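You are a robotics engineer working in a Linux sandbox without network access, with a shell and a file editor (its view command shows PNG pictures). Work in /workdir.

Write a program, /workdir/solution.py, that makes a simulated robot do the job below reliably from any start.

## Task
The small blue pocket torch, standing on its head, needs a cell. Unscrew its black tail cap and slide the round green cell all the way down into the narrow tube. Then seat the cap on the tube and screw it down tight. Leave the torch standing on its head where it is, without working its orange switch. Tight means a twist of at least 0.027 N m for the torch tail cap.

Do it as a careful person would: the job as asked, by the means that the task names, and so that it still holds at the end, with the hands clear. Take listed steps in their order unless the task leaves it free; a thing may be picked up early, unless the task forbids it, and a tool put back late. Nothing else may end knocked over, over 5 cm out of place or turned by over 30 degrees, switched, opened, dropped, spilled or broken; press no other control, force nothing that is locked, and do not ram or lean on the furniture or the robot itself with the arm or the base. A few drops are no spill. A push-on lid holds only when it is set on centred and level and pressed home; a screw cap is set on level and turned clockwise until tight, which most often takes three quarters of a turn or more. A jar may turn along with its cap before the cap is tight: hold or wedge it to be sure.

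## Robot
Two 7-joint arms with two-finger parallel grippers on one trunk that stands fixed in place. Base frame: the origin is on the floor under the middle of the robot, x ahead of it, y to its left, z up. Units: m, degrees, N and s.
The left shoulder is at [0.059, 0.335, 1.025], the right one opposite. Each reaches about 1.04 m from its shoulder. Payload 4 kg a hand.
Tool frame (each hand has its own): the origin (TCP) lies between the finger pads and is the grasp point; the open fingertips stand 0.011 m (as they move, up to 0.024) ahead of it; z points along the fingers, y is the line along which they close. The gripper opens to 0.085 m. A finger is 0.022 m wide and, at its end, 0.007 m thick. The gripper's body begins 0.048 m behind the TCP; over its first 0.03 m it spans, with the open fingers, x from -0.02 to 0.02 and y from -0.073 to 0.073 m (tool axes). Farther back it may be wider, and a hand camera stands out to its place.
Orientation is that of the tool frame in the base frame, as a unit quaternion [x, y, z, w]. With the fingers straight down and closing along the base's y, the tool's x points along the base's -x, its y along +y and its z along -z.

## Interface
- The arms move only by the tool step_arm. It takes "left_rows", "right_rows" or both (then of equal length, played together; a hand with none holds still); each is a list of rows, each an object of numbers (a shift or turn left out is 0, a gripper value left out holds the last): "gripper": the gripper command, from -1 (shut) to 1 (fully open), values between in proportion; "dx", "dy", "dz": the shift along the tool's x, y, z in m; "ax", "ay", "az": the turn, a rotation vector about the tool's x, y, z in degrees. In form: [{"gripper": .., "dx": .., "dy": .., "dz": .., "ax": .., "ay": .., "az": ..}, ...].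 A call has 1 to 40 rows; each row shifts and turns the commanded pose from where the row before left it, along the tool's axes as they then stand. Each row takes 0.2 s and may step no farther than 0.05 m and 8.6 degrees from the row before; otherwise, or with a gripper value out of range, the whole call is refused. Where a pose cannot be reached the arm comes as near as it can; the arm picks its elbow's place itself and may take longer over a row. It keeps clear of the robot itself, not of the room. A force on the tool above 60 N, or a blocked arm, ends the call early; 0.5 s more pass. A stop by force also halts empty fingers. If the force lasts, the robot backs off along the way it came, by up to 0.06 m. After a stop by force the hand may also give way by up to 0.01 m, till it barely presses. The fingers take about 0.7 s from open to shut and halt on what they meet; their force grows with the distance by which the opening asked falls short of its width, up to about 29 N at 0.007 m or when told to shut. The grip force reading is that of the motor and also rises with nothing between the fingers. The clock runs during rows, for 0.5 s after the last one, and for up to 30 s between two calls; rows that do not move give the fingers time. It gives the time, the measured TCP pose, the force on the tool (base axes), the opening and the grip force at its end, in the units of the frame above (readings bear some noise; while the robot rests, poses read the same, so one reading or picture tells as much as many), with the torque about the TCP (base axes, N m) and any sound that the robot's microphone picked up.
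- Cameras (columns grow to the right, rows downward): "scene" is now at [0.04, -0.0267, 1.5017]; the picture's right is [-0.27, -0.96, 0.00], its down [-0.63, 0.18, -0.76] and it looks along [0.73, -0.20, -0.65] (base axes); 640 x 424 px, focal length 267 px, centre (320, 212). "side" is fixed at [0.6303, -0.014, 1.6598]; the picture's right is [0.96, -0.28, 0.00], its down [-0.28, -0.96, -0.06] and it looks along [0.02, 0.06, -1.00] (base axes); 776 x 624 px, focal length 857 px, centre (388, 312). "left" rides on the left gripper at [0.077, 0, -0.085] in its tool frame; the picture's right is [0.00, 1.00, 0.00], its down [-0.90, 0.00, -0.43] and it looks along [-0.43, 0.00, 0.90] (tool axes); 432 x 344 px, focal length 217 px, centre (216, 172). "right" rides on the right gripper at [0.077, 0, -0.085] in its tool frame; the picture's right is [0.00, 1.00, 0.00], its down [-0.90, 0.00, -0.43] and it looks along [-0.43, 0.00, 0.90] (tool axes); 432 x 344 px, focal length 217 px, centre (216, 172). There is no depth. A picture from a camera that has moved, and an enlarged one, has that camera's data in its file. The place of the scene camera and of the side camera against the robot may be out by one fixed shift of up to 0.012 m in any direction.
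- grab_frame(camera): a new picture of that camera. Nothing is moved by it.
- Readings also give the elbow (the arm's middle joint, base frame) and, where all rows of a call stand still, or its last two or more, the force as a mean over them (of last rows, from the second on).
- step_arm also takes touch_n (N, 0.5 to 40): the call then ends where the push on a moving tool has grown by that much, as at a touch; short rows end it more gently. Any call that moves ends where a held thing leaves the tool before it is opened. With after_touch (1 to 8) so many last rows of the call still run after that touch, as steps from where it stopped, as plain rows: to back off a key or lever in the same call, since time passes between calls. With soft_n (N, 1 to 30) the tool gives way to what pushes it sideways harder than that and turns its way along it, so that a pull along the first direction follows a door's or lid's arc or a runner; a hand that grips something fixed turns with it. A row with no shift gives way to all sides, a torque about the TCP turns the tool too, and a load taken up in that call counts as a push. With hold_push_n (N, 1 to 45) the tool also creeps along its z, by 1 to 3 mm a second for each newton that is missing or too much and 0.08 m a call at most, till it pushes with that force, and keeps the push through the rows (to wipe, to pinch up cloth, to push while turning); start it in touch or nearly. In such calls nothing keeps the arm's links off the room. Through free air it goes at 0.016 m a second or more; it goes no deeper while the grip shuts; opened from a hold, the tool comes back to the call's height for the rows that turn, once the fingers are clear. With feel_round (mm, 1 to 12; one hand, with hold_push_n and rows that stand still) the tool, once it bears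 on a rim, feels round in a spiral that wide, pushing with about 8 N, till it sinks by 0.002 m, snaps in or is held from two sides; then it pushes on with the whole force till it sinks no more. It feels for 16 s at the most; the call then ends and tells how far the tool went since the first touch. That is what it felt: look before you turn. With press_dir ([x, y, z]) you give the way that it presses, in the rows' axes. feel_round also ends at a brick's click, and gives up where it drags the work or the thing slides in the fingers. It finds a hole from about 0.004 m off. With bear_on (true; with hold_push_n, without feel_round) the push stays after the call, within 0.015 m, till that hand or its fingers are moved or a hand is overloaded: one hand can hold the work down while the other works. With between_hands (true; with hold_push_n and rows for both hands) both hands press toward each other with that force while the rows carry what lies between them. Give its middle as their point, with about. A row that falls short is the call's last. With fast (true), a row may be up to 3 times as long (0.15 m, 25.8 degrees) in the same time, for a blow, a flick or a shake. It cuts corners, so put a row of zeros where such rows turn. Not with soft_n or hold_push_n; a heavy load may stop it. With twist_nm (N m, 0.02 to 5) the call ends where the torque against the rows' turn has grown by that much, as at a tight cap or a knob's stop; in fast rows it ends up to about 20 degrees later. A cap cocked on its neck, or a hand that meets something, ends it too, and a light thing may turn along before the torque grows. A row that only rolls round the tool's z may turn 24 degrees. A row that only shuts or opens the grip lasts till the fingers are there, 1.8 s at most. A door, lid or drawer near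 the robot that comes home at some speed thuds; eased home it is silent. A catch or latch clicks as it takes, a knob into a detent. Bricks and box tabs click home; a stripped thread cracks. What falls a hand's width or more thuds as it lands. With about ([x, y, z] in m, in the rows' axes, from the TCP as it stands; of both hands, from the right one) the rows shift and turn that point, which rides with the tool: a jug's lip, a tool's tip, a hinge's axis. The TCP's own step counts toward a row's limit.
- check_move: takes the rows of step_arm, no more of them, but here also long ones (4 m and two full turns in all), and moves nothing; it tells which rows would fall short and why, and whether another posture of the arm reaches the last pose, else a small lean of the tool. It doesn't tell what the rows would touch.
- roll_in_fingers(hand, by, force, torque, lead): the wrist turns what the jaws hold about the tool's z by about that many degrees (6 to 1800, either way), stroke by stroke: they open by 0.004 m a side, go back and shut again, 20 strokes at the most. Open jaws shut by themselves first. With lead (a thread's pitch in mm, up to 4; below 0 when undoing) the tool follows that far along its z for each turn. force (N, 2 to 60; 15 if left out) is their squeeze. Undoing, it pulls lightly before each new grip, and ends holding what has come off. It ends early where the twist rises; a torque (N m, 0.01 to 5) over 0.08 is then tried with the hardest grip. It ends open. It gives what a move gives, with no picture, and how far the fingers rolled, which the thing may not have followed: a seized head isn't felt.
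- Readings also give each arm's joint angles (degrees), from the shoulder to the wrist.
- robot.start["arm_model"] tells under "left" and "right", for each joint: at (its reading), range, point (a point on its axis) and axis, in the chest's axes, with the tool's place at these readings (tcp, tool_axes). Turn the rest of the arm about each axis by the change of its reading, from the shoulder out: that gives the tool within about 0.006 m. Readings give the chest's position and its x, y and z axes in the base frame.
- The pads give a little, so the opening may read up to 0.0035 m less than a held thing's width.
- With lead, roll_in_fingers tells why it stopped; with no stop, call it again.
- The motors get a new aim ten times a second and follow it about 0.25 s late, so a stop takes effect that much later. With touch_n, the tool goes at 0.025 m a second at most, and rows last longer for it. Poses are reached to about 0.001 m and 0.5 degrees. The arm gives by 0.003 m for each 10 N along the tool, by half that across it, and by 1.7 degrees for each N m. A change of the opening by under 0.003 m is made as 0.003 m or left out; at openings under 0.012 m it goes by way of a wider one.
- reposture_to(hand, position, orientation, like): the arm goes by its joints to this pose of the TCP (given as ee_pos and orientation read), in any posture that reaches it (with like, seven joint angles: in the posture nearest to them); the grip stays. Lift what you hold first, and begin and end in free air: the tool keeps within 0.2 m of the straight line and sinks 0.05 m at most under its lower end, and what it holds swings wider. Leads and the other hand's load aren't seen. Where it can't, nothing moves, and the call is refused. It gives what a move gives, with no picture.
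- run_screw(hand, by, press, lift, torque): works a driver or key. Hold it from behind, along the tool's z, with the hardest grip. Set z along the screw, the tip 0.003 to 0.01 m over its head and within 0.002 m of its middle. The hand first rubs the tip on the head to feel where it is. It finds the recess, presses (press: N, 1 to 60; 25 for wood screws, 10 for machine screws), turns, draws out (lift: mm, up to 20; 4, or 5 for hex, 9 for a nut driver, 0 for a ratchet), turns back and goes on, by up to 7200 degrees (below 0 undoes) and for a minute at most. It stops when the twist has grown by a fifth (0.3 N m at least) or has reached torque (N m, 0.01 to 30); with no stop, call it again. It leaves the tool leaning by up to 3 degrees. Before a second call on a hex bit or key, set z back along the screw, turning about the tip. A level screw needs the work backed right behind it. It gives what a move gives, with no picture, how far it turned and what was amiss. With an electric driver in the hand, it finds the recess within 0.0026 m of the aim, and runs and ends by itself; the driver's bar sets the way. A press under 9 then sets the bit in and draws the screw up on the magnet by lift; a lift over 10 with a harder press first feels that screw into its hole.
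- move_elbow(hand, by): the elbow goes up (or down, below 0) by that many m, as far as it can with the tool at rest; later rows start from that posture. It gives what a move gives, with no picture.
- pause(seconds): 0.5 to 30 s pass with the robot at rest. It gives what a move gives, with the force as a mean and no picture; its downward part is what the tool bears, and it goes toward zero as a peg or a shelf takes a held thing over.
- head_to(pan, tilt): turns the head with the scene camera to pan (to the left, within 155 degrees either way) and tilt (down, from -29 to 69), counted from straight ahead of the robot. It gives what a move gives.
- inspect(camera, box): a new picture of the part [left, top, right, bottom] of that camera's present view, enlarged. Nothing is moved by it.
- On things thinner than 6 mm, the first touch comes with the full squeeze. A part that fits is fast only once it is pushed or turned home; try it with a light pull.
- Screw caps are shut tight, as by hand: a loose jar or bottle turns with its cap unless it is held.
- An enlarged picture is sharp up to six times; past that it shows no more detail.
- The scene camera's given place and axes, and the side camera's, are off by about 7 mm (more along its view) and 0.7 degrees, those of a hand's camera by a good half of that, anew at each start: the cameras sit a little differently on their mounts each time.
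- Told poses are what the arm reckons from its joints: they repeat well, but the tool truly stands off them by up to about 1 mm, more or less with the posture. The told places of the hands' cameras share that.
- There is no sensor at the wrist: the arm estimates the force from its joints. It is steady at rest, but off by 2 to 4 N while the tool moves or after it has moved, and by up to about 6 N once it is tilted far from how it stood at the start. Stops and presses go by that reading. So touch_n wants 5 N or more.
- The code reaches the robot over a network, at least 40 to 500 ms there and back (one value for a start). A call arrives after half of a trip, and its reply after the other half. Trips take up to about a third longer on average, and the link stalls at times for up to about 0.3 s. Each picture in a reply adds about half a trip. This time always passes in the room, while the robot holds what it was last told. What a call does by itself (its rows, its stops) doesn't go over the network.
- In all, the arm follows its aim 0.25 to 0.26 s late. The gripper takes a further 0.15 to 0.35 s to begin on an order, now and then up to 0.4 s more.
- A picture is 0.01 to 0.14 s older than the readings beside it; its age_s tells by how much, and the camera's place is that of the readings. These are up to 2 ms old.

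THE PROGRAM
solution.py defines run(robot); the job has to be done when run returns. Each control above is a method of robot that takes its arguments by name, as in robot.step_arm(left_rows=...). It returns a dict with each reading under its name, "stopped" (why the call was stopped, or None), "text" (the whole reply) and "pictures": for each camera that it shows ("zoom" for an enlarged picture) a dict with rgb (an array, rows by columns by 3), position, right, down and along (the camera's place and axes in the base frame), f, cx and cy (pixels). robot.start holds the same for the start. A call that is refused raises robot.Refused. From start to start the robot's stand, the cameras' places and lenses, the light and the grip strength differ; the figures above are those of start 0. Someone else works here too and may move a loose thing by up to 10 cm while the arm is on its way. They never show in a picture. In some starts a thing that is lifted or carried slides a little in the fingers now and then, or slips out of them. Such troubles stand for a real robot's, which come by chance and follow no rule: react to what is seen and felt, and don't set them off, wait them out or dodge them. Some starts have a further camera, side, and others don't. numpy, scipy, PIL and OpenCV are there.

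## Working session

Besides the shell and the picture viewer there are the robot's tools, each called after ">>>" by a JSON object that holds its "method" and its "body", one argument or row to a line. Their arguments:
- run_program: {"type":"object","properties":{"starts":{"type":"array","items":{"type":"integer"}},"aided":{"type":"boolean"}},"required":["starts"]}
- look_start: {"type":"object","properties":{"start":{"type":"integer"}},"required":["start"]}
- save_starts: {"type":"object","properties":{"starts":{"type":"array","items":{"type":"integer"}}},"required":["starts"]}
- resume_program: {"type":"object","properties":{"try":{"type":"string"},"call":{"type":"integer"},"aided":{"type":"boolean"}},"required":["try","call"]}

Start 0 reads:
time: 0.0
left_ee_pos: [0.4848, 0.2465, 1.0764]
left_orientation: [0.0, 1.0, 0.0, 0.0]
left_ft_force: [0.0, 0.0, 0.0]
left_wrist_torque: [0.0, 0.0, 0.0]
left_width: 0.0851
left_gripper_force: 0.0
left_joint angles: [-9.1, 19.2, -29.0, 80.2, 9.2, 83.0, 160.3]
left_elbow: [0.1931, 0.3581, 1.4228]
right_ee_pos: [0.5196, -0.159, 1.032]
right_orientation: [0.0, 1.0, 0.0, 0.001]
right_ft_force: [0.0, 0.0, 0.0]
right_wrist_torque: [0.0, 0.0, 0.0]
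right_width: 0.0851
right_gripper_force: 0.1
right_joint angles: [-0.9, 30.0, -36.2, 75.0, 17.4, 80.4, 145.6]
right_elbow: [0.2671, -0.3401, 1.3911]
chest position: [0.0, -0.0001, 1.0249]
chest axes: [[1.0, -0.0002, 0.0], [0.0002, 1.0, 0.0], [0.0, 0.0, 1.0]]
head pan, tilt: [-15.6, 40.9]
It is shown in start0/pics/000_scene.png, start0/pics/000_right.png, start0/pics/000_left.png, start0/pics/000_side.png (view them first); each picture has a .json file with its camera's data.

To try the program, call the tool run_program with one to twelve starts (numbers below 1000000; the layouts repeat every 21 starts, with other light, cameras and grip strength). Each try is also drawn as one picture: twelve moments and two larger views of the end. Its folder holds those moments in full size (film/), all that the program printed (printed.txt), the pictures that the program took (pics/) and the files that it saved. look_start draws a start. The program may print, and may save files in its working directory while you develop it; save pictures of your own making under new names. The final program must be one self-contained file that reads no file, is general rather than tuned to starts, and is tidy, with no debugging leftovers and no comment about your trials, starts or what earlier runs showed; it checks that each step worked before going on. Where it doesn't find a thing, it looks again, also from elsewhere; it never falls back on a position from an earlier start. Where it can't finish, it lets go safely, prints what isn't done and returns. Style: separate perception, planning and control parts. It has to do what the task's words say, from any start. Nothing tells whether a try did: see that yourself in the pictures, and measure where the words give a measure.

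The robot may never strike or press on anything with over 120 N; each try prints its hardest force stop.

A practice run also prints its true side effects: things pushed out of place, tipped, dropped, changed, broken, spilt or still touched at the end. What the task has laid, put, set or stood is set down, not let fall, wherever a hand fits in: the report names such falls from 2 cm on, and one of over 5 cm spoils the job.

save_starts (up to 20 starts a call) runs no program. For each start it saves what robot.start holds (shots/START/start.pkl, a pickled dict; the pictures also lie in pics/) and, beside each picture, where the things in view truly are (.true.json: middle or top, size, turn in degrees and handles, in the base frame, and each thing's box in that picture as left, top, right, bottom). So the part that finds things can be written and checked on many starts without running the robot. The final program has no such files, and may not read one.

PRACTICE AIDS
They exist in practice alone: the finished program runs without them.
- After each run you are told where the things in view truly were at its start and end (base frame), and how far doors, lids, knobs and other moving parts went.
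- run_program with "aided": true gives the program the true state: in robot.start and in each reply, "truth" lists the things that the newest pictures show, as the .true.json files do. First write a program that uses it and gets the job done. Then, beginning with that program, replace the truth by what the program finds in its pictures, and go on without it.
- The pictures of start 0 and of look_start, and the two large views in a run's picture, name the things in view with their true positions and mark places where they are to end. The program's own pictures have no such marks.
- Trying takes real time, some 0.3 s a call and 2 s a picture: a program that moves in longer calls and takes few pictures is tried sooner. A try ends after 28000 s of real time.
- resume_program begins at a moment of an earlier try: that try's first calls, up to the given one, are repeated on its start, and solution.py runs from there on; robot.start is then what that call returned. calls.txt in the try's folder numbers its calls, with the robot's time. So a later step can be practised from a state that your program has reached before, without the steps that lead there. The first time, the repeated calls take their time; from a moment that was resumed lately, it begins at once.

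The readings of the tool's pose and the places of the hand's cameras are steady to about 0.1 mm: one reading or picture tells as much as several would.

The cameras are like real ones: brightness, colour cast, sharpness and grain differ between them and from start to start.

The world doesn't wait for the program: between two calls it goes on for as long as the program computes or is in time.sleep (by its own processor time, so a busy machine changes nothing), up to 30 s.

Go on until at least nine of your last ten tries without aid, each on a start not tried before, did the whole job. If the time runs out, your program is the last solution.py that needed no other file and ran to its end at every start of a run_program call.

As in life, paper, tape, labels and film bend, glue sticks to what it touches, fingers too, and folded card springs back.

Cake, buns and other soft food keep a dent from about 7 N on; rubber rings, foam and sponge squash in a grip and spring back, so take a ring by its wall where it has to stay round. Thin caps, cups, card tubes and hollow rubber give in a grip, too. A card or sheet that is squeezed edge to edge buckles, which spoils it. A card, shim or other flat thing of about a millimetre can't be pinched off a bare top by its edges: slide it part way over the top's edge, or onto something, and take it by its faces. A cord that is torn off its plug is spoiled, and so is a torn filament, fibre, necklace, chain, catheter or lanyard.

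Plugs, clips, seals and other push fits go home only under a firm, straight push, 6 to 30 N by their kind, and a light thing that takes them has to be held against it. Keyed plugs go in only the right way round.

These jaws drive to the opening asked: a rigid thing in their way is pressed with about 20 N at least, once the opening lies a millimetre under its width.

```bash
cd /workdir; ls -laR . | head -50; cat start0/pics/*.json; nproc; free -g; python3 -c "import numpy, scipy, cv2, PIL; print(numpy.__version__, scipy.__version__, cv2.__version__, PIL.__version__)"; python3 --version
```

```text
.:
total 16
drwxr-xr-x  4 agent agent 4096 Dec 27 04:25 .
drwxr-xr-x 22 root  root  4096 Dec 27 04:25 ..
drwxr-xr-x  2 agent agent 4096 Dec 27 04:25 pics
drwxr-xr-x  3 agent agent 4096 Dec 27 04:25 start0

./pics:
total 8
drwxr-xr-x 2 agent agent 4096 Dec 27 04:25 .
drwxr-xr-x 4 agent agent 4096 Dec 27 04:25 ..

./start0:
total 12
drwxr-xr-x 3 agent agent 4096 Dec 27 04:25 .
drwxr-xr-x 4 agent agent 4096 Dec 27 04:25 ..
drwxr-xr-x 2 agent agent 4096 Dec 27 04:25 pics

./start0/pics:
total 1416
drwxr-xr-x 2 agent agent   4096 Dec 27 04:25 .
drwxr-xr-x 3 agent agent   4096 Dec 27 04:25 ..
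-rw-r--r-- 1 agent agent    196 Jan  1  1970 000_left.json
-rw-r--r-- 1 agent agent 174459 Jan  1  1970 000_left.png
-rw-r--r-- 1 agent agent    196 Jan  1  1970 000_right.json
-rw-r--r-- 1 agent agent 198310 Jan  1  1970 000_right.png
-rw-r--r-- 1 agent agent    198 Jan  1  1970 000_scene.json
-rw-r--r-- 1 agent agent 394264 Jan  1  1970 000_scene.png
-rw-r--r-- 1 agent agent    198 Jan  1  1970 000_side.json
-rw-r--r-- 1 agent agent 649788 Jan  1  1970 000_side.png
{"position": [0.4076, 0.2473, 1.1609], "right": [0.0002, 1.0, -0.0017], "down": [0.9022, 0.0006, 0.4314], "along": [0.4314, -0.0016, -0.9022], "f": 217.0, "cx": 216.0, "cy": 172.0, "age_s": 0.026}{"position": [0.4435, -0.1593, 1.117], "right": [0.0008, 1.0, -0.001], "down": [0.9014, -0.0003, 0.4329], "along": [0.4329, -0.0012, -0.9014], "f": 217.0, "cx": 216.0, "cy": 172.0, "age_s": 0.039}{"position": [0.04, -0.0267, 1.5017], "right": [-0.2686, -0.9632, 0.0], "down": [-0.6301, 0.1757, -0.7563], "along": [0.7285, -0.2032, -0.6542], "f": 267.1, "cx": 320.0, "cy": 212.0, "age_s": 0.021}{"position": [0.6303, -0.014, 1.6598], "right": [0.9612, -0.2757, 0.0], "down": [-0.2752, -0.9594, -0.0622], "along": [0.0171, 0.0598, -0.9981], "f": 857.2, "cx": 388.0, "cy": 312.0, "age_s": 0.047}2
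               total        used        free      shared  buff/cache   available
Mem:               3           0           3           0           0           3
Swap:              0           0           0
2.3.5 1.16.1 4.12.0 12.3.0
Python 3.13.15
```

View /workdir/start0/pics/000_scene.png

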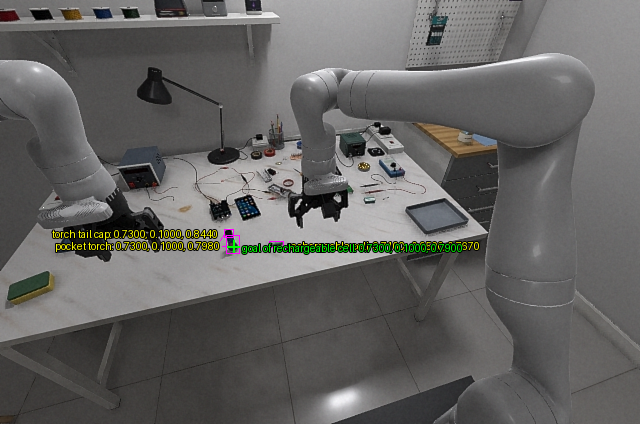

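View /workdir/start0/pics/000_right.png

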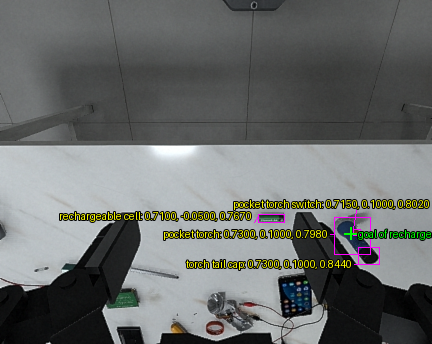

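View /workdir/start0/pics/000_left.png

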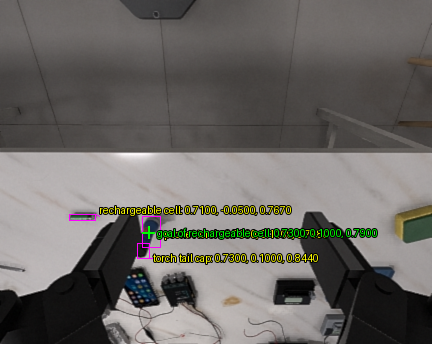

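View /workdir/start0/pics/000_side.png

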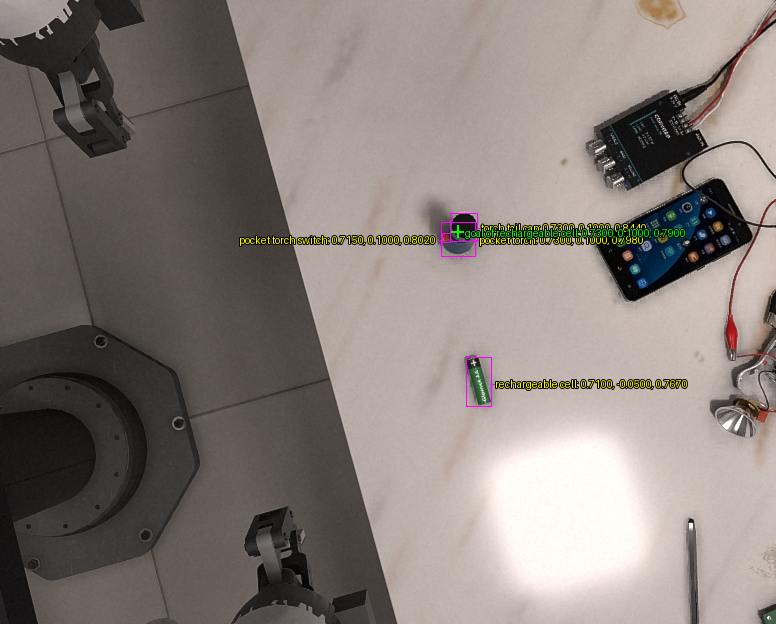

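>>> {"method": "save_starts", "body": {
  "starts": [0,1,2,3,4,5,6,7,8,9,10,11,12,13,14,15,16,17,18,19]
}}

```text
shots/0: start.pkl, pics/000_scene.true.json, pics/000_right.true.json, pics/000_left.true.json, pics/000_side.true.json
shots/1: start.pkl, pics/000_scene.true.json, pics/000_right.true.json, pics/000_left.true.json, pics/000_side.true.json
shots/2: start.pkl, pics/000_scene.true.json, pics/000_right.true.json, pics/000_left.true.json, pics/000_side.true.json
shots/3: start.pkl, pics/000_scene.true.json, pics/000_right.true.json, pics/000_left.true.json, pics/000_side.true.json
shots/4: start.pkl, pics/000_scene.true.json, pics/000_right.true.json, pics/000_left.true.json, pics/000_side.true.json
shots/5: start.pkl, pics/000_scene.true.json, pics/000_right.true.json, pics/000_left.true.json, pics/000_side.true.json
shots/6: start.pkl, pics/000_scene.true.json, pics/000_right.true.json, pics/000_left.true.json, pics/000_side.true.json
shots/7: start.pkl, pics/000_scene.true.json, pics/000_right.true.json, pics/000_left.true.json, pics/000_side.true.json
shots/8: start.pkl, pics/000_scene.true.json, pics/000_right.true.json, pics/000_left.true.json, pics/000_side.true.json
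shots/9: start.pkl, pics/000_scene.true.json, pics/000_right.true.json, pics/000_left.true.json, pics/000_side.true.json
shots/10: start.pkl, pics/000_scene.true.json, pics/000_right.true.json, pics/000_left.true.json, pics/000_side.true.json
shots/11: start.pkl, pics/000_scene.true.json, pics/000_right.true.json, pics/000_left.true.json, pics/000_side.true.json
shots/12: start.pkl, pics/000_scene.true.json, pics/000_right.true.json, pics/000_left.true.json, pics/000_side.true.json
shots/13: start.pkl, pics/000_scene.true.json, pics/000_right.true.json, pics/000_left.true.json, pics/000_side.true.json
shots/14: start.pkl, pics/000_scene.true.json, pics/000_right.true.json, pics/000_left.true.json, pics/000_side.true.json
shots/15: start.pkl, pics/000_scene.true.json, pics/000_right.true.json, pics/000_left.true.json, pics/000_side.true.json
shots/16: start.pkl, pics/000_scene.true.json, pics/000_right.true.json, pics/000_left.true.json, pics/000_side.true.json
shots/17: start.pkl, pics/000_scene.true.json, pics/000_right.true.json, pics/000_left.true.json, pics/000_side.true.json
shots/18: start.pkl, pics/000_scene.true.json, pics/000_right.true.json, pics/000_left.true.json, pics/000_side.true.json
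shots/19: start.pkl, pics/000_scene.true.json, pics/000_right.true.json, pics/000_left.true.json, pics/000_side.true.json
```

```bash
cd /workdir; ls -R shots/0; cat shots/0/pics/000_scene.true.json; echo; python3 -c "
import pickle, numpy as np
d=pickle.load(open('shots/0/start.pkl','rb'))
for k,v in d.items():
    if k=='pictures':
        for c,p in v.items(): print(c,{a:(b.shape if hasattr(b,'shape') else b) for a,b in p.items()})
    else: print(repr(k),repr(v))
"
```

```text
shots/0:
pics
start.pkl

shots/0/pics:
000_left.json
000_left.png
000_left.true.json
000_right.json
000_right.png
000_right.true.json
000_scene.json
000_scene.png
000_scene.true.json
000_side.json
000_side.png
000_side.true.json
{"time_s": 0.0, "things": [{"name": "pocket torch", "centre": [0.73, 0.1, 0.798], "size": [0.035, 0.035, 0.076], "yaw": -90.0, "tilt": 0, "foot_top_z": [0.76, 0.836], "box": [226, 235, 239, 253]}, {"name": "rechargeable cell", "centre": [0.71, -0.05, 0.767], "size": [0.05, 0.014, 0.014], "yaw": 90.0, "tilt": 0, "foot_top_z": [0.76, 0.774], "box": [269, 241, 283, 247]}, {"name": "pocket torch tube", "top": [0.73, 0.1, 0.79], "size": [0.017, 0.017], "yaw": -90.0}, {"name": "torch tail cap", "centre": [0.73, 0.1, 0.844], "size": [0.025, 0.025, 0.016], "yaw": -90.0, "tilt": 0, "foot_top_z": [0.836, 0.852], "box": [224, 229, 233, 237]}, {"name": "pocket torch switch", "centre": [0.715, 0.1, 0.802], "handles": [[0.713, 0.1, 0.802]], "moves": "slides", "axis": [0.0, 0.0, 1.0], "now": -0.0, "shut_open": [0.0, 0.006]}]}
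'stopped' None
'text' 'time: 0.0\nleft_ee_pos: [0.4848, 0.2465, 1.0764]\nleft_orientation: [0.0, 1.0, 0.0, 0.0]\nleft_ft_force: [0.0, 0.0, 0.0]\nleft_wrist_torque: [0.0, 0.0, 0.0]\nleft_width: 0.0851\nleft_gripper_force: 0.0\nleft_joint angles: [-9.1, 19.2, -29.0, 80.2, 9.2, 83.0, 160.3]\nleft_elbow: [0.1931, 0.3581, 1.4228]\nright_ee_pos: [0.5196, -0.159, 1.032]\nright_orientation: [0.0, 1.0, 0.0, 0.001]\nright_ft_force: [0.0, 0.0, 0.0]\nright_wrist_torque: [0.0, 0.0, 0.0]\nright_width: 0.0851\nright_gripper_force: 0.1\nright_joint angles: [-0.9, 30.0, -36.2, 75.0, 17.4, 80.4, 145.6]\nright_elbow: [0.2671, -0.3401, 1.3911]\nchest position: [0.0, -0.0001, 1.0249]\nchest axes: [[1.0, -0.0002, 0.0], [0.0002, 1.0, 0.0], [0.0, 0.0, 1.0]]\nhead pan, tilt: [-15.6, 40.9]'
'time' 0.0
'left_ee_pos' [0.4848, 0.2465, 1.0764]
'left_orientation' [0.0, 1.0, 0.0, 0.0]
'left_ft_force' [0.0, 0.0, 0.0]
'left_wrist_torque' [0.0, 0.0, 0.0]
'left_width' 0.0851
'left_gripper_force' 0.0
'left_joint angles' [-9.1, 19.2, -29.0, 80.2, 9.2, 83.0, 160.3]
'left_elbow' [0.1931, 0.3581, 1.4228]
'right_ee_pos' [0.5196, -0.159, 1.032]
'right_orientation' [0.0, 1.0, 0.0, 0.001]
'right_ft_force' [0.0, 0.0, 0.0]
'right_wrist_torque' [0.0, 0.0, 0.0]
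'right_width' 0.0851
'right_gripper_force' 0.1
'right_joint angles' [-0.9, 30.0, -36.2, 75.0, 17.4, 80.4, 145.6]
'right_elbow' [0.2671, -0.3401, 1.3911]
'chest position' [0.0, -0.0001, 1.0249]
'chest axes' [[1.0, -0.0002, 0.0], [0.0002, 1.0, 0.0], [0.0, 0.0, 1.0]]
'head pan, tilt' [-15.6, 40.9]
scene {'position': (3,), 'right': (3,), 'down': (3,), 'along': (3,), 'f': 267.1, 'cx': 320.0, 'cy': 212.0, 'age_s': 0.021, 'rgb': (424, 640, 3)}
right {'position': (3,), 'right': (3,), 'down': (3,), 'along': (3,), 'f': 217.0, 'cx': 216.0, 'cy': 172.0, 'age_s': 0.039, 'rgb': (344, 432, 3)}
left {'position': (3,), 'right': (3,), 'down': (3,), 'along': (3,), 'f': 217.0, 'cx': 216.0, 'cy': 172.0, 'age_s': 0.026, 'rgb': (344, 432, 3)}
side {'position': (3,), 'right': (3,), 'down': (3,), 'along': (3,), 'f': 857.2, 'cx': 388.0, 'cy': 312.0, 'age_s': 0.047, 'rgb': (624, 776, 3)}
'arm_model' {'left': {'at': [-9.12, 19.18, -28.98, 80.17, 9.24, 82.99, 160.33], 'range': [[-175.0, 175.0], [-126.0, 126.0], [-175.0, 175.0], [2.0, 145.0], [-175.0, 175.0], [-117.0, 117.0], [-175.0, 175.0]], 'point': [[0.06, 0.33, -0.1284], [0.0591, 0.3353, 0.0], [0.1264, 0.3526, 0.1987], [0.1926, 0.3575, 0.3984], [0.3855, 0.2821, 0.374], [0.4845, 0.2466, 0.3611], [0.4844, 0.2464, 0.1936]], 'axis': [[0.0, 0.0, -1.0], [-0.1585, 0.9874, 0.0], [0.3244, 0.0521, 0.9445], [0.3132, 0.9363, -0.1592], [0.9348, -0.3334, -0.122], [0.336, 0.9419, 0.0001], [0.0001, 0.0001, -1.0]], 'slides': [False, False, False, False, False, False, False], 'tcp': [0.4844, 0.2465, 0.0516], 'tool_axes': [[-1.0, -0.0008, -0.0001], [-0.0008, 1.0, 0.0001], [0.0001, 0.0001, -1.0]]}, 'right': {'at': [-0.92, 29.95, -36.23, 74.97, 17.45, 80.43, 145.57], 'range': [[-175.0, 175.0], [-126.0, 126.0], [-175.0, 175.0], [2.0, 145.0], [-175.0, 175.0], [-117.0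, 117.0], [-175.0, 175.0]], 'point': [[0.06, -0.33, -0.1284], [0.0599, -0.3354, 0.0], [0.1648, -0.3434, 0.1823], [0.2667, -0.3399, 0.3664], [0.4331, -0.2185, 0.3341], [0.5191, -0.1592, 0.3167], [0.5194, -0.159, 0.1492]], 'axis': [[0.0, 0.0, 1.0], [0.016, 0.9999, 0.0], [-0.4992, 0.008, -0.8664], [-0.4991, 0.8148, 0.2951], [-0.8135, -0.5578, 0.1643], [-0.5656, 0.8247, -0.0007], [-0.002, -0.0006, 1.0]], 'slides': [False, False, False, False, False, False, False], 'tcp': [0.5197, -0.1589, 0.0072], 'tool_axes': [[-1.0, -0.0003, -0.002], [-0.0003, 1.0, 0.0006], [0.002, 0.0006, -1.0]]}}
```

>>> {"method": "save_starts", "body": {
  "starts": [20,21,22,23,24,25,26,27,28,29,30,31,32,33,34,35,36,37,38,39]
}}

```text
shots/20: start.pkl, pics/000_scene.true.json, pics/000_right.true.json, pics/000_left.true.json, pics/000_side.true.json
shots/21: start.pkl, pics/000_scene.true.json, pics/000_right.true.json, pics/000_left.true.json, pics/000_side.true.json
shots/22: start.pkl, pics/000_scene.true.json, pics/000_right.true.json, pics/000_left.true.json, pics/000_side.true.json
shots/23: start.pkl, pics/000_scene.true.json, pics/000_right.true.json, pics/000_left.true.json, pics/000_side.true.json
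shots/24: start.pkl, pics/000_scene.true.json, pics/000_right.true.json, pics/000_left.true.json, pics/000_side.true.json
shots/25: start.pkl, pics/000_scene.true.json, pics/000_right.true.json, pics/000_left.true.json, pics/000_side.true.json
shots/26: start.pkl, pics/000_scene.true.json, pics/000_right.true.json, pics/000_left.true.json, pics/000_side.true.json
shots/27: start.pkl, pics/000_scene.true.json, pics/000_right.true.json, pics/000_left.true.json, pics/000_side.true.json
shots/28: start.pkl, pics/000_scene.true.json, pics/000_right.true.json, pics/000_left.true.json, pics/000_side.true.json
shots/29: start.pkl, pics/000_scene.true.json, pics/000_right.true.json, pics/000_left.true.json, pics/000_side.true.json
shots/30: start.pkl, pics/000_scene.true.json, pics/000_right.true.json, pics/000_left.true.json, pics/000_side.true.json
shots/31: start.pkl, pics/000_scene.true.json, pics/000_right.true.json, pics/000_left.true.json, pics/000_side.true.json
shots/32: start.pkl, pics/000_scene.true.json, pics/000_right.true.json, pics/000_left.true.json, pics/000_side.true.json
shots/33: start.pkl, pics/000_scene.true.json, pics/000_right.true.json, pics/000_left.true.json, pics/000_side.true.json
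shots/34: start.pkl, pics/000_scene.true.json, pics/000_right.true.json, pics/000_left.true.json, pics/000_side.true.json
shots/35: start.pkl, pics/000_scene.true.json, pics/000_right.true.json, pics/000_left.true.json, pics/000_side.true.json
shots/36: start.pkl, pics/000_scene.true.json, pics/000_right.true.json, pics/000_left.true.json, pics/000_side.true.json
shots/37: start.pkl, pics/000_scene.true.json, pics/000_right.true.json, pics/000_left.true.json, pics/000_side.true.json
shots/38: start.pkl, pics/000_scene.true.json, pics/000_right.true.json, pics/000_left.true.json, pics/000_side.true.json
shots/39: start.pkl, pics/000_scene.true.json, pics/000_right.true.json, pics/000_left.true.json, pics/000_side.true.json
```

```bash
cd /workdir; python3 -c "
import pickle, json, glob, numpy as np
for s in range(40):
    d=pickle.load(open(f'shots/{s}/start.pkl','rb'))
    T={}
    for f in glob.glob(f'shots/{s}/pics/*.true.json'):
        for t in json.load(open(f))['things']: T[t['name']]=t
    to=T.get('pocket torch');c=T.get('rechargeable cell');cap=T.get('torch tail cap');sw=T.get('pocket torch switch');tu=T.get('pocket torch tube')
    print(s,list(d['pictures'])[3:],'torch',to['centre'],to['size'],to['yaw'],to['foot_top_z'],'| cell',c['centre'],c['size'],c['yaw'],'| cap',cap['size'],cap['foot_top_z'],'sw',sw and np.round(np.array(sw['handles'][0])-to['centre'],3), tu['size'],[k for k in T if k not in ('pocket torch','rechargeable cell','torch tail cap','pocket torch switch','pocket torch tube')])
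for s in range(40):
    d=pickle.load(open(f'shots/{s}/start.pkl','rb'))
    print(s,d['left_ee_pos'],d['right_ee_pos'],d['left_orientation'],d['right_orientation'],d['chest position'],d['head pan, tilt'],[(c,p['f'],p['rgb'].shape[:2]) for c,p in d['pictures'].items()])
"
```

```text
0 ['side'] torch [0.73, 0.1, 0.798] [0.035, 0.035, 0.076] -90.0 [0.76, 0.836] | cell [0.71, -0.05, 0.767] [0.05, 0.014, 0.014] 90.0 | cap [0.025, 0.025, 0.016] [0.836, 0.852] sw [-0.017  0.     0.004] [0.017, 0.017] []
1 ['side'] torch [0.68, 0.1, 0.798] [0.035, 0.035, 0.076] -90.0 [0.76, 0.836] | cell [0.66, -0.05, 0.767] [0.05, 0.014, 0.014] 90.0 | cap [0.025, 0.025, 0.016] [0.836, 0.852] sw [-0.017  0.     0.004] [0.017, 0.017] []
2 ['side'] torch [0.73, 0.05, 0.798] [0.035, 0.035, 0.076] -90.0 [0.76, 0.836] | cell [0.71, -0.1, 0.767] [0.05, 0.014, 0.014] 90.0 | cap [0.025, 0.025, 0.016] [0.836, 0.852] sw None [0.017, 0.017] []
3 ['side'] torch [0.73, 0.1, 0.798] [0.035, 0.035, 0.076] -90.0 [0.76, 0.836] | cell [0.71, -0.05, 0.767] [0.05, 0.014, 0.014] 90.0 | cap [0.025, 0.025, 0.016] [0.836, 0.852] sw [-0.017  0.     0.004] [0.017, 0.017] []
4 ['side'] torch [0.68, 0.1, 0.798] [0.035, 0.035, 0.076] -90.0 [0.76, 0.836] | cell [0.66, -0.05, 0.767] [0.05, 0.014, 0.014] 90.0 | cap [0.025, 0.025, 0.016] [0.836, 0.852] sw [-0.017  0.     0.004] [0.017, 0.017] ['stylus']
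5 ['side'] torch [0.73, 0.05, 0.798] [0.035, 0.035, 0.076] -90.0 [0.76, 0.836] | cell [0.71, -0.1, 0.767] [0.05, 0.014, 0.014] 90.0 | cap [0.025, 0.025, 0.016] [0.836, 0.852] sw [-0.017  0.     0.004] [0.017, 0.017] []
6 ['side'] torch [0.73, 0.1, 0.798] [0.035, 0.035, 0.076] -90.0 [0.76, 0.836] | cell [0.71, -0.05, 0.767] [0.05, 0.014, 0.014] 90.0 | cap [0.025, 0.025, 0.016] [0.836, 0.852] sw None [0.017, 0.017] []
7 ['side'] torch [0.68, 0.1, 0.798] [0.035, 0.035, 0.076] -90.0 [0.76, 0.836] | cell [0.66, -0.05, 0.767] [0.05, 0.014, 0.014] 90.0 | cap [0.025, 0.025, 0.016] [0.836, 0.852] sw None [0.017, 0.017] []
8 ['side'] torch [0.73, 0.05, 0.798] [0.035, 0.035, 0.076] -90.0 [0.76, 0.836] | cell [0.71, -0.1, 0.767] [0.05, 0.014, 0.014] 90.0 | cap [0.025, 0.025, 0.016] [0.836, 0.852] sw [-0.017  0.     0.004] [0.017, 0.017] []
9 ['side'] torch [0.73, 0.1, 0.798] [0.035, 0.035, 0.076] -90.0 [0.76, 0.836] | cell [0.71, -0.05, 0.767] [0.05, 0.014, 0.014] 90.0 | cap [0.025, 0.025, 0.016] [0.836, 0.852] sw [-0.017  0.     0.004] [0.017, 0.017] []
10 ['side'] torch [0.68, 0.1, 0.798] [0.035, 0.035, 0.076] -90.0 [0.76, 0.836] | cell [0.66, -0.05, 0.767] [0.05, 0.014, 0.014] 90.0 | cap [0.025, 0.025, 0.016] [0.836, 0.852] sw [-0.017  0.     0.004] [0.017, 0.017] ['stylus', 'treble knob', 'bass knob']
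11 ['side'] torch [0.73, 0.05, 0.798] [0.035, 0.035, 0.076] -90.0 [0.76, 0.836] | cell [0.71, -0.1, 0.767] [0.05, 0.014, 0.014] 90.0 | cap [0.025, 0.025, 0.016] [0.836, 0.852] sw [-0.017  0.     0.004] [0.017, 0.017] []
12 ['side'] torch [0.73, 0.1, 0.798] [0.035, 0.035, 0.076] -90.0 [0.76, 0.836] | cell [0.71, -0.05, 0.767] [0.05, 0.014, 0.014] 90.0 | cap [0.025, 0.025, 0.016] [0.836, 0.852] sw [-0.017  0.     0.004] [0.017, 0.017] []
13 ['side'] torch [0.68, 0.1, 0.798] [0.035, 0.035, 0.076] -90.0 [0.76, 0.836] | cell [0.66, -0.05, 0.767] [0.05, 0.014, 0.014] 90.0 | cap [0.025, 0.025, 0.016] [0.836, 0.852] sw [-0.017  0.     0.004] [0.017, 0.017] ['stylus']
14 ['side'] torch [0.73, 0.05, 0.798] [0.035, 0.035, 0.076] -90.0 [0.76, 0.836] | cell [0.71, -0.1, 0.767] [0.05, 0.014, 0.014] 90.0 | cap [0.025, 0.025, 0.016] [0.836, 0.852] sw [-0.017  0.     0.004] [0.017, 0.017] []
15 ['side'] torch [0.73, 0.05, 0.798] [0.035, 0.035, 0.076] -90.0 [0.76, 0.836] | cell [0.71, -0.1, 0.767] [0.05, 0.014, 0.014] 90.0 | cap [0.025, 0.025, 0.016] [0.836, 0.852] sw [-0.017  0.     0.004] [0.017, 0.017] []
16 ['side'] torch [0.73, 0.05, 0.798] [0.035, 0.035, 0.076] -90.0 [0.76, 0.836] | cell [0.71, -0.1, 0.767] [0.05, 0.014, 0.014] 90.0 | cap [0.025, 0.025, 0.016] [0.836, 0.852] sw [-0.017  0.     0.004] [0.017, 0.017] []
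17 ['side'] torch [0.73, 0.05, 0.798] [0.035, 0.035, 0.076] -90.0 [0.76, 0.836] | cell [0.71, -0.1, 0.767] [0.05, 0.014, 0.014] 90.0 | cap [0.025, 0.025, 0.016] [0.836, 0.852] sw [-0.017  0.     0.004] [0.017, 0.017] []
18 ['side'] torch [0.73, 0.05, 0.798] [0.035, 0.035, 0.076] -90.0 [0.76, 0.836] | cell [0.71, -0.1, 0.767] [0.05, 0.014, 0.014] 90.0 | cap [0.025, 0.025, 0.016] [0.836, 0.852] sw [-0.017  0.     0.004] [0.017, 0.017] []
19 ['side'] torch [0.73, 0.05, 0.798] [0.035, 0.035, 0.076] -90.0 [0.76, 0.836] | cell [0.71, -0.1, 0.767] [0.05, 0.014, 0.014] 90.0 | cap [0.025, 0.025, 0.016] [0.836, 0.852] sw None [0.017, 0.017] []
20 ['side'] torch [0.73, 0.05, 0.798] [0.035, 0.035, 0.076] -90.0 [0.76, 0.836] | cell [0.71, -0.1, 0.767] [0.05, 0.014, 0.014] 90.0 | cap [0.025, 0.025, 0.016] [0.836, 0.852] sw [-0.017  0.     0.004] [0.017, 0.017] []
21 ['side'] torch [0.73, 0.1, 0.798] [0.035, 0.035, 0.076] -90.0 [0.76, 0.836] | cell [0.71, -0.05, 0.767] [0.05, 0.014, 0.014] 90.0 | cap [0.025, 0.025, 0.016] [0.836, 0.852] sw [-0.017  0.     0.004] [0.017, 0.017] []
22 ['side'] torch [0.68, 0.1, 0.798] [0.035, 0.035, 0.076] -90.0 [0.76, 0.836] | cell [0.66, -0.05, 0.767] [0.05, 0.014, 0.014] 90.0 | cap [0.025, 0.025, 0.016] [0.836, 0.852] sw [-0.017  0.     0.004] [0.017, 0.017] []
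23 ['side'] torch [0.73, 0.05, 0.798] [0.035, 0.035, 0.076] -90.0 [0.76, 0.836] | cell [0.71, -0.1, 0.767] [0.05, 0.014, 0.014] 90.0 | cap [0.025, 0.025, 0.016] [0.836, 0.852] sw [-0.017  0.     0.004] [0.017, 0.017] []
24 ['side'] torch [0.73, 0.1, 0.798] [0.035, 0.035, 0.076] -90.0 [0.76, 0.836] | cell [0.71, -0.05, 0.767] [0.05, 0.014, 0.014] 90.0 | cap [0.025, 0.025, 0.016] [0.836, 0.852] sw None [0.017, 0.017] []
25 ['side'] torch [0.68, 0.1, 0.798] [0.035, 0.035, 0.076] -90.0 [0.76, 0.836] | cell [0.66, -0.05, 0.767] [0.05, 0.014, 0.014] 90.0 | cap [0.025, 0.025, 0.016] [0.836, 0.852] sw [-0.017  0.     0.004] [0.017, 0.017] ['stylus']
26 ['side'] torch [0.73, 0.05, 0.798] [0.035, 0.035, 0.076] -90.0 [0.76, 0.836] | cell [0.71, -0.1, 0.767] [0.05, 0.014, 0.014] 90.0 | cap [0.025, 0.025, 0.016] [0.836, 0.852] sw [-0.017  0.     0.004] [0.017, 0.017] []
27 ['side'] torch [0.73, 0.1, 0.798] [0.035, 0.035, 0.076] -90.0 [0.76, 0.836] | cell [0.71, -0.05, 0.767] [0.05, 0.014, 0.014] 90.0 | cap [0.025, 0.025, 0.016] [0.836, 0.852] sw [-0.017  0.     0.004] [0.017, 0.017] []
28 ['side'] torch [0.68, 0.1, 0.798] [0.035, 0.035, 0.076] -90.0 [0.76, 0.836] | cell [0.66, -0.05, 0.767] [0.05, 0.014, 0.014] 90.0 | cap [0.025, 0.025, 0.016] [0.836, 0.852] sw [-0.017  0.     0.004] [0.017, 0.017] ['stylus']
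29 ['side'] torch [0.73, 0.05, 0.798] [0.035, 0.035, 0.076] -90.0 [0.76, 0.836] | cell [0.71, -0.1, 0.767] [0.05, 0.014, 0.014] 90.0 | cap [0.025, 0.025, 0.016] [0.836, 0.852] sw [-0.017  0.     0.004] [0.017, 0.017] []
30 ['side'] torch [0.73, 0.1, 0.798] [0.035, 0.035, 0.076] -90.0 [0.76, 0.836] | cell [0.71, -0.05, 0.767] [0.05, 0.014, 0.014] 90.0 | cap [0.025, 0.025, 0.016] [0.836, 0.852] sw [-0.017  0.     0.004] [0.017, 0.017] []
31 ['side'] torch [0.68, 0.1, 0.798] [0.035, 0.035, 0.076] -90.0 [0.76, 0.836] | cell [0.66, -0.05, 0.767] [0.05, 0.014, 0.014] 90.0 | cap [0.025, 0.025, 0.016] [0.836, 0.852] sw [-0.017  0.     0.004] [0.017, 0.017] ['stylus', 'treble knob', 'bass knob', 'volume knob']
32 ['side'] torch [0.73, 0.05, 0.798] [0.035, 0.035, 0.076] -90.0 [0.76, 0.836] | cell [0.71, -0.1, 0.767] [0.05, 0.014, 0.014] 90.0 | cap [0.025, 0.025, 0.016] [0.836, 0.852] sw [-0.017  0.     0.004] [0.017, 0.017] []
33 ['side'] torch [0.73, 0.1, 0.798] [0.035, 0.035, 0.076] -90.0 [0.76, 0.836] | cell [0.71, -0.05, 0.767] [0.05, 0.014, 0.014] 90.0 | cap [0.025, 0.025, 0.016] [0.836, 0.852] sw [-0.017  0.     0.004] [0.017, 0.017] []
34 ['side'] torch [0.68, 0.1, 0.798] [0.035, 0.035, 0.076] -90.0 [0.76, 0.836] | cell [0.66, -0.05, 0.767] [0.05, 0.014, 0.014] 90.0 | cap [0.025, 0.025, 0.016] [0.836, 0.852] sw [-0.017  0.     0.004] [0.017, 0.017] []
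35 ['side'] torch [0.73, 0.05, 0.798] [0.035, 0.035, 0.076] -90.0 [0.76, 0.836] | cell [0.71, -0.1, 0.767] [0.05, 0.014, 0.014] 90.0 | cap [0.025, 0.025, 0.016] [0.836, 0.852] sw [-0.017  0.     0.004] [0.017, 0.017] []
36 ['side'] torch [0.73, 0.05, 0.798] [0.035, 0.035, 0.076] -90.0 [0.76, 0.836] | cell [0.71, -0.1, 0.767] [0.05, 0.014, 0.014] 90.0 | cap [0.025, 0.025, 0.016] [0.836, 0.852] sw [-0.017  0.     0.004] [0.017, 0.017] []
37 ['side'] torch [0.73, 0.05, 0.798] [0.035, 0.035, 0.076] -90.0 [0.76, 0.836] | cell [0.71, -0.1, 0.767] [0.05, 0.014, 0.014] 90.0 | cap [0.025, 0.025, 0.016] [0.836, 0.852] sw [-0.017  0.     0.004] [0.017, 0.017] []
38 ['side'] torch [0.73, 0.05, 0.798] [0.035, 0.035, 0.076] -90.0 [0.76, 0.836] | cell [0.71, -0.1, 0.767] [0.05, 0.014, 0.014] 90.0 | cap [0.025, 0.025, 0.016] [0.836, 0.852] sw [-0.017  0.     0.004] [0.017, 0.017] []
39 ['side'] torch [0.73, 0.05, 0.798] [0.035, 0.035, 0.076] -90.0 [0.76, 0.836] | cell [0.71, -0.1, 0.767] [0.05, 0.014, 0.014] 90.0 | cap [0.025, 0.025, 0.016] [0.836, 0.852] sw [-0.017  0.     0.004] [0.017, 0.017] []
0 [0.4848, 0.2465, 1.0764] [0.5196, -0.159, 1.032] [0.0, 1.0, 0.0, 0.0] [0.0, 1.0, 0.0, 0.001] [0.0, -0.0001, 1.0249] [-15.6, 40.9] [('scene', 267.1, (424, 640)), ('right', 217.0, (344, 432)), ('left', 217.0, (344, 432)), ('side', 857.2, (624, 776))]
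1 [0.4719, 0.2694, 1.0331] [0.4454, -0.1145, 1.0782] [0.001, 1.0, -0.001, 0.003] [0.0, 1.0, 0.0, 0.0] [0.0001, 0.0, 1.025] [-3.2, 43.8] [('scene', 328.3, (424, 640)), ('right', 217.0, (344, 432)), ('left', 217.0, (344, 432)), ('side', 857.2, (624, 776))]
2 [0.4844, 0.2458, 1.0826] [0.4281, -0.1674, 1.0994] [0.001, 1.0, 0.001, 0.001] [0.0, 1.0, 0.0, 0.0] [-0.0001, 0.0001, 1.0248] [4.2, 56.5] [('scene', 307.7, (424, 640)), ('right', 217.0, (344, 432)), ('left', 217.0, (344, 432)), ('side', 796.9, (624, 776))]
3 [0.4901, 0.2349, 1.0343] [0.5275, -0.1298, 1.0279] [0.0, 1.0, 0.0, 0.001] [0.0, 1.0, 0.0, 0.0] [0.0001, -0.0001, 1.0248] [3.3, 41.1] [('scene', 285.2, (424, 640)), ('right', 217.0, (344, 432)), ('left', 217.0, (344, 432)), ('side', 828.8, (624, 776))]
4 [0.4735, 0.2668, 1.0645] [0.5166, -0.1683, 1.0156] [0.0, 1.0, -0.001, 0.001] [0.0, 1.0, 0.0, 0.0] [0.0002, -0.0, 1.0249] [12.0, 57.4] [('scene', 275.0, (424, 640)), ('right', 217.0, (344, 432)), ('left', 217.0, (344, 432)), ('side', 857.2, (624, 776))]
5 [0.4212, 0.1838, 1.1009] [0.4279, -0.168, 1.1061] [0.0, 1.0, 0.0, 0.0] [0.0, 1.0, 0.0, 0.0] [0.0001, -0.0001, 1.0247] [-12.9, 56.3] [('scene', 238.7, (424, 640)), ('right', 217.0, (344, 432)), ('left', 217.0, (344, 432)), ('side', 857.2, (624, 776))]
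6 [0.4126, 0.2031, 1.1101] [0.4329, -0.1571, 1.0678] [0.0, 1.0, 0.0, 0.0] [0.001, 1.0, 0.0, 0.001] [0.0, -0.0001, 1.0247] [4.4, 51.0] [('scene', 280.5, (424, 640)), ('right', 217.0, (344, 432)), ('left', 217.0, (344, 432)), ('side', 551.3, (624, 776))]
7 [0.4158, 0.1965, 1.0966] [0.4397, -0.1355, 1.0705] [0.0, 1.0, 0.0, 0.0] [0.001, 1.0, 0.001, 0.001] [-0.0001, 0.0002, 1.0247] [3.1, 57.7] [('scene', 306.1, (424, 640)), ('right', 217.0, (344, 432)), ('left', 217.0, (344, 432)), ('side', 781.8, (624, 776))]
8 [0.4356, 0.1491, 1.0576] [0.4354, -0.1464, 1.1196] [0.0, 1.0, 0.0, 0.0] [0.001, 1.0, 0.0, 0.0] [-0.0002, -0.0001, 1.0249] [-13.6, 36.2] [('scene', 241.6, (424, 640)), ('right', 217.0, (344, 432)), ('left', 217.0, (344, 432)), ('side', 857.2, (624, 776))]
9 [0.3968, 0.2324, 1.1157] [0.4969, -0.2214, 1.0162] [0.001, 1.0, -0.001, 0.001] [0.001, 1.0, 0.0, 0.001] [0.0, 0.0001, 1.0249] [-9.7, 44.8] [('scene', 288.2, (424, 640)), ('right', 217.0, (344, 432)), ('left', 217.0, (344, 432)), ('side', 857.2, (624, 776))]
10 [0.4918, 0.2326, 1.0152] [0.5195, -0.1596, 1.0283] [0.0, 1.0, -0.001, 0.002] [0.0, 1.0, 0.0, 0.0] [-0.0002, -0.0001, 1.0248] [-2.6, 55.7] [('scene', 251.2, (424, 640)), ('right', 217.0, (344, 432)), ('left', 217.0, (344, 432)), ('side', 857.2, (624, 776))]
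11 [0.496, 0.2227, 1.0324] [0.4144, -0.1988, 1.0964] [-0.001, 1.0, 0.0, 0.0] [0.0, 1.0, 0.0, 0.0] [-0.0002, -0.0, 1.0249] [2.2, 43.8] [('scene', 286.8, (424, 640)), ('right', 217.0, (344, 432)), ('left', 217.0, (344, 432)), ('side', 857.2, (624, 776))]
12 [0.4683, 0.2757, 1.0832] [0.4386, -0.1384, 1.09] [0.0, 1.0, 0.0, 0.0] [0.0, 1.0, 0.0, 0.0] [-0.0001, 0.0001, 1.0247] [-12.7, 37.4] [('scene', 268.2, (424, 640)), ('right', 217.0, (344, 432)), ('left', 217.0, (344, 432)), ('side', 857.2, (624, 776))]
13 [0.4691, 0.2746, 1.0999] [0.4969, -0.2197, 1.0468] [0.0, 1.0, 0.0, 0.001] [0.0, 1.0, 0.0, 0.0] [0.0001, 0.0001, 1.0248] [-12.2, 44.9] [('scene', 298.2, (424, 640)), ('right', 217.0, (344, 432)), ('left', 217.0, (344, 432)), ('side', 844.7, (624, 776))]
14 [0.4369, 0.1443, 1.1125] [0.4286, -0.1662, 1.103] [0.0, 1.0, 0.0, 0.0] [0.0, 1.0, 0.0, 0.0] [-0.0, -0.0, 1.0248] [9.4, 32.8] [('scene', 258.3, (424, 640)), ('right', 217.0, (344, 432)), ('left', 217.0, (344, 432)), ('side', 654.6, (624, 776))]
15 [0.4284, 0.1695, 1.0589] [0.4221, -0.1822, 1.118] [-0.002, 1.0, -0.001, 0.001] [0.001, 1.0, 0.0, 0.001] [-0.0001, -0.0, 1.0249] [-9.0, 34.1] [('scene', 276.8, (424, 640)), ('right', 217.0, (344, 432)), ('left', 217.0, (344, 432)), ('side', 798.8, (624, 776))]
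16 [0.5118, 0.1823, 1.0234] [0.428, -0.1687, 1.0771] [0.0, 1.0, 0.0, 0.0] [0.001, 1.0, 0.0, 0.0] [0.0001, 0.0001, 1.0248] [7.1, 41.9] [('scene', 249.9, (424, 640)), ('right', 217.0, (344, 432)), ('left', 217.0, (344, 432)), ('side', 857.2, (624, 776))]
17 [0.526, 0.2456, 1.0213] [0.4138, -0.2001, 1.0808] [0.0, 1.0, 0.0, 0.0] [0.0, 1.0, 0.0, 0.0] [0.0001, -0.0001, 1.0247] [20.8, 43.5] [('scene', 250.4, (424, 640)), ('right', 217.0, (344, 432)), ('left', 217.0, (344, 432)), ('side', 857.2, (624, 776))]
18 [0.4942, 0.2266, 1.0441] [0.4908, -0.2331, 1.065] [0.0, 1.0, 0.0, 0.0] [0.001, 1.0, 0.001, -0.001] [-0.0002, 0.0002, 1.0249] [9.3, 48.0] [('scene', 260.1, (424, 640)), ('right', 217.0, (344, 432)), ('left', 217.0, (344, 432)), ('side', 857.2, (624, 776))]
19 [0.478, 0.2589, 1.07] [0.4245, -0.1773, 1.0635] [0.0, 1.0, 0.0, 0.001] [-0.001, 1.0, 0.001, -0.001] [0.0, -0.0001, 1.0249] [12.9, 32.7] [('scene', 259.7, (424, 640)), ('right', 217.0, (344, 432)), ('left', 217.0, (344, 432)), ('side', 857.2, (624, 776))]
20 [0.4201, 0.1869, 1.0941] [0.5078, -0.1948, 1.0247] [-0.001, 1.0, 0.0, 0.0] [0.0, 1.0, 0.0, 0.0] [0.0, -0.0003, 1.0247] [5.5, 51.0] [('scene', 327.0, (424, 640)), ('right', 217.0, (344, 432)), ('left', 217.0, (344, 432)), ('side', 689.8, (624, 776))]
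21 [0.4866, 0.2421, 1.0243] [0.4424, -0.1256, 1.0898] [0.0, 1.0, 0.0, 0.0] [0.0, 1.0, 0.0, 0.0] [0.0001, 0.0001, 1.0248] [-18.7, 39.0] [('scene', 297.6, (424, 640)), ('right', 217.0, (344, 432)), ('left', 217.0, (344, 432)), ('side', 838.9, (624, 776))]
22 [0.4832, 0.2487, 1.0613] [0.438, -0.1386, 1.106] [0.0, 1.0, 0.0, 0.0] [-0.001, 1.0, 0.0, -0.001] [-0.0001, 0.0, 1.0249] [24.3, 56.2] [('scene', 265.7, (424, 640)), ('right', 217.0, (344, 432)), ('left', 217.0, (344, 432)), ('side', 857.2, (624, 776))]
23 [0.4131, 0.2015, 1.0836] [0.4852, -0.2453, 1.0506] [0.0, 1.0, 0.0, -0.001] [0.001, 1.0, 0.0, 0.001] [0.0001, -0.0, 1.0249] [-14.8, 42.5] [('scene', 309.5, (424, 640)), ('right', 217.0, (344, 432)), ('left', 217.0, (344, 432)), ('side', 857.2, (624, 776))]
24 [0.4267, 0.1713, 1.0992] [0.519, -0.162, 1.0355] [0.0, 1.0, 0.0, 0.0] [0.0, 1.0, 0.001, 0.001] [-0.0, 0.0001, 1.0247] [-16.8, 42.5] [('scene', 278.7, (424, 640)), ('right', 217.0, (344, 432)), ('left', 217.0, (344, 432)), ('side', 791.6, (624, 776))]
25 [0.3934, 0.2386, 1.1068] [0.5033, -0.2059, 1.0555] [-0.001, 1.0, -0.001, 0.001] [0.001, 1.0, 0.0, 0.001] [0.0001, 0.0, 1.0249] [-4.5, 45.8] [('scene', 312.9, (424, 640)), ('right', 217.0, (344, 432)), ('left', 217.0, (344, 432)), ('side', 857.2, (624, 776))]
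26 [0.5016, 0.2084, 1.0224] [0.4181, -0.1913, 1.0778] [0.0, 1.0, 0.0, 0.0] [0.0, 1.0, 0.001, 0.001] [0.0001, -0.0, 1.0249] [-16.3, 52.7] [('scene', 243.3, (424, 640)), ('right', 217.0, (344, 432)), ('left', 217.0, (344, 432)), ('side', 857.2, (624, 776))]
27 [0.4925, 0.2305, 1.0322] [0.4469, -0.1097, 1.1035] [0.0, 1.0, 0.0, 0.0] [0.0, 1.0, 0.0, 0.001] [-0.0, 0.0002, 1.0249] [-17.5, 40.4] [('scene', 315.1, (424, 640)), ('right', 217.0, (344, 432)), ('left', 217.0, (344, 432)), ('side', 857.2, (624, 776))]
28 [0.4826, 0.2486, 1.0727] [0.5091, -0.1901, 1.0362] [0.001, 1.0, 0.0, -0.001] [0.0, 1.0, 0.0, 0.0] [0.0001, 0.0001, 1.0247] [18.8, 43.3] [('scene', 250.4, (424, 640)), ('right', 217.0, (344, 432)), ('left', 217.0, (344, 432)), ('side', 857.2, (624, 776))]
29 [0.5036, 0.2039, 1.0337] [0.4174, -0.193, 1.0788] [0.001, 1.0, 0.0, 0.002] [0.0, 1.0, 0.001, 0.0] [0.0001, 0.0002, 1.0247] [-6.0, 56.0] [('scene', 259.6, (424, 640)), ('right', 217.0, (344, 432)), ('left', 217.0, (344, 432)), ('side', 857.2, (624, 776))]
30 [0.4277, 0.1692, 1.0979] [0.4416, -0.1285, 1.0881] [0.0, 1.0, 0.0, 0.0] [0.0, 1.0, 0.0, -0.001] [0.0, 0.0002, 1.0248] [-18.7, 40.5] [('scene', 266.9, (424, 640)), ('right', 217.0, (344, 432)), ('left', 217.0, (344, 432)), ('side', 780.4, (624, 776))]
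31 [0.4979, 0.2178, 1.015] [0.5116, -0.182, 1.0233] [0.001, 1.0, 0.0, 0.001] [-0.001, 1.0, 0.001, 0.001] [-0.0001, -0.0, 1.0249] [7.7, 60.7] [('scene', 248.1, (424, 640)), ('right', 217.0, (344, 432)), ('left', 217.0, (344, 432)), ('side', 813.1, (624, 776))]
32 [0.414, 0.1996, 1.0833] [0.4174, -0.1928, 1.0997] [0.0, 1.0, 0.001, 0.0] [0.0, 1.0, 0.0, 0.001] [0.0, 0.0001, 1.0246] [1.3, 50.4] [('scene', 324.4, (424, 640)), ('right', 217.0, (344, 432)), ('left', 217.0, (344, 432)), ('side', 746.5, (624, 776))]
33 [0.4108, 0.2072, 1.1085] [0.5003, -0.213, 1.0264] [-0.002, 1.0, 0.0, 0.0] [0.001, 1.0, 0.0, 0.001] [0.0001, 0.0, 1.0246] [17.0, 58.5] [('scene', 268.9, (424, 640)), ('right', 217.0, (344, 432)), ('left', 217.0, (344, 432)), ('side', 857.2, (624, 776))]
34 [0.4223, 0.1831, 1.0818] [0.4464, -0.1091, 1.0543] [0.001, 1.0, 0.0, 0.0] [0.0, 1.0, 0.0, 0.0] [0.0001, -0.0001, 1.0248] [3.5, 54.7] [('scene', 251.0, (424, 640)), ('right', 217.0, (344, 432)), ('left', 217.0, (344, 432)), ('side', 837.6, (624, 776))]
35 [0.4316, 0.1585, 1.0899] [0.5002, -0.2123, 1.0157] [0.0, 1.0, 0.0, 0.0] [0.0, 1.0, 0.0, 0.0] [0.0, 0.0, 1.0249] [-19.2, 49.8] [('scene', 255.3, (424, 640)), ('right', 217.0, (344, 432)), ('left', 217.0, (344, 432)), ('side', 857.2, (624, 776))]
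36 [0.496, 0.2217, 1.0431] [0.4243, -0.1761, 1.0926] [0.0, 1.0, 0.0, 0.0] [-0.001, 1.0, 0.0, 0.0] [-0.0001, 0.0002, 1.0248] [-18.2, 45.0] [('scene', 265.3, (424, 640)), ('right', 217.0, (344, 432)), ('left', 217.0, (344, 432)), ('side', 857.2, (624, 776))]
37 [0.4027, 0.2211, 1.0916] [0.4975, -0.2198, 1.0642] [0.001, 1.0, 0.0, 0.0] [0.001, 1.0, 0.0, 0.001] [-0.0001, -0.0, 1.025] [9.2, 44.8] [('scene', 319.5, (424, 640)), ('right', 217.0, (344, 432)), ('left', 217.0, (344, 432)), ('side', 857.2, (624, 776))]
38 [0.5134, 0.1802, 1.0483] [0.4134, -0.2021, 1.0934] [-0.002, 1.0, -0.001, 0.0] [0.001, 1.0, 0.001, 0.001] [-0.0001, 0.0, 1.0247] [22.2, 45.8] [('scene', 246.2, (424, 640)), ('right', 217.0, (344, 432)), ('left', 217.0, (344, 432)), ('side', 857.2, (624, 776))]
39 [0.4868, 0.2425, 1.0622] [0.4839, -0.2463, 1.0733] [0.0, 1.0, 0.0, 0.0] [0.0, 1.0, 0.0, 0.0] [-0.0001, 0.0001, 1.0249] [-6.1, 46.3] [('scene', 310.0, (424, 640)), ('right', 217.0, (344, 432)), ('left', 217.0, (344, 432)), ('side', 857.2, (624, 776))]
```

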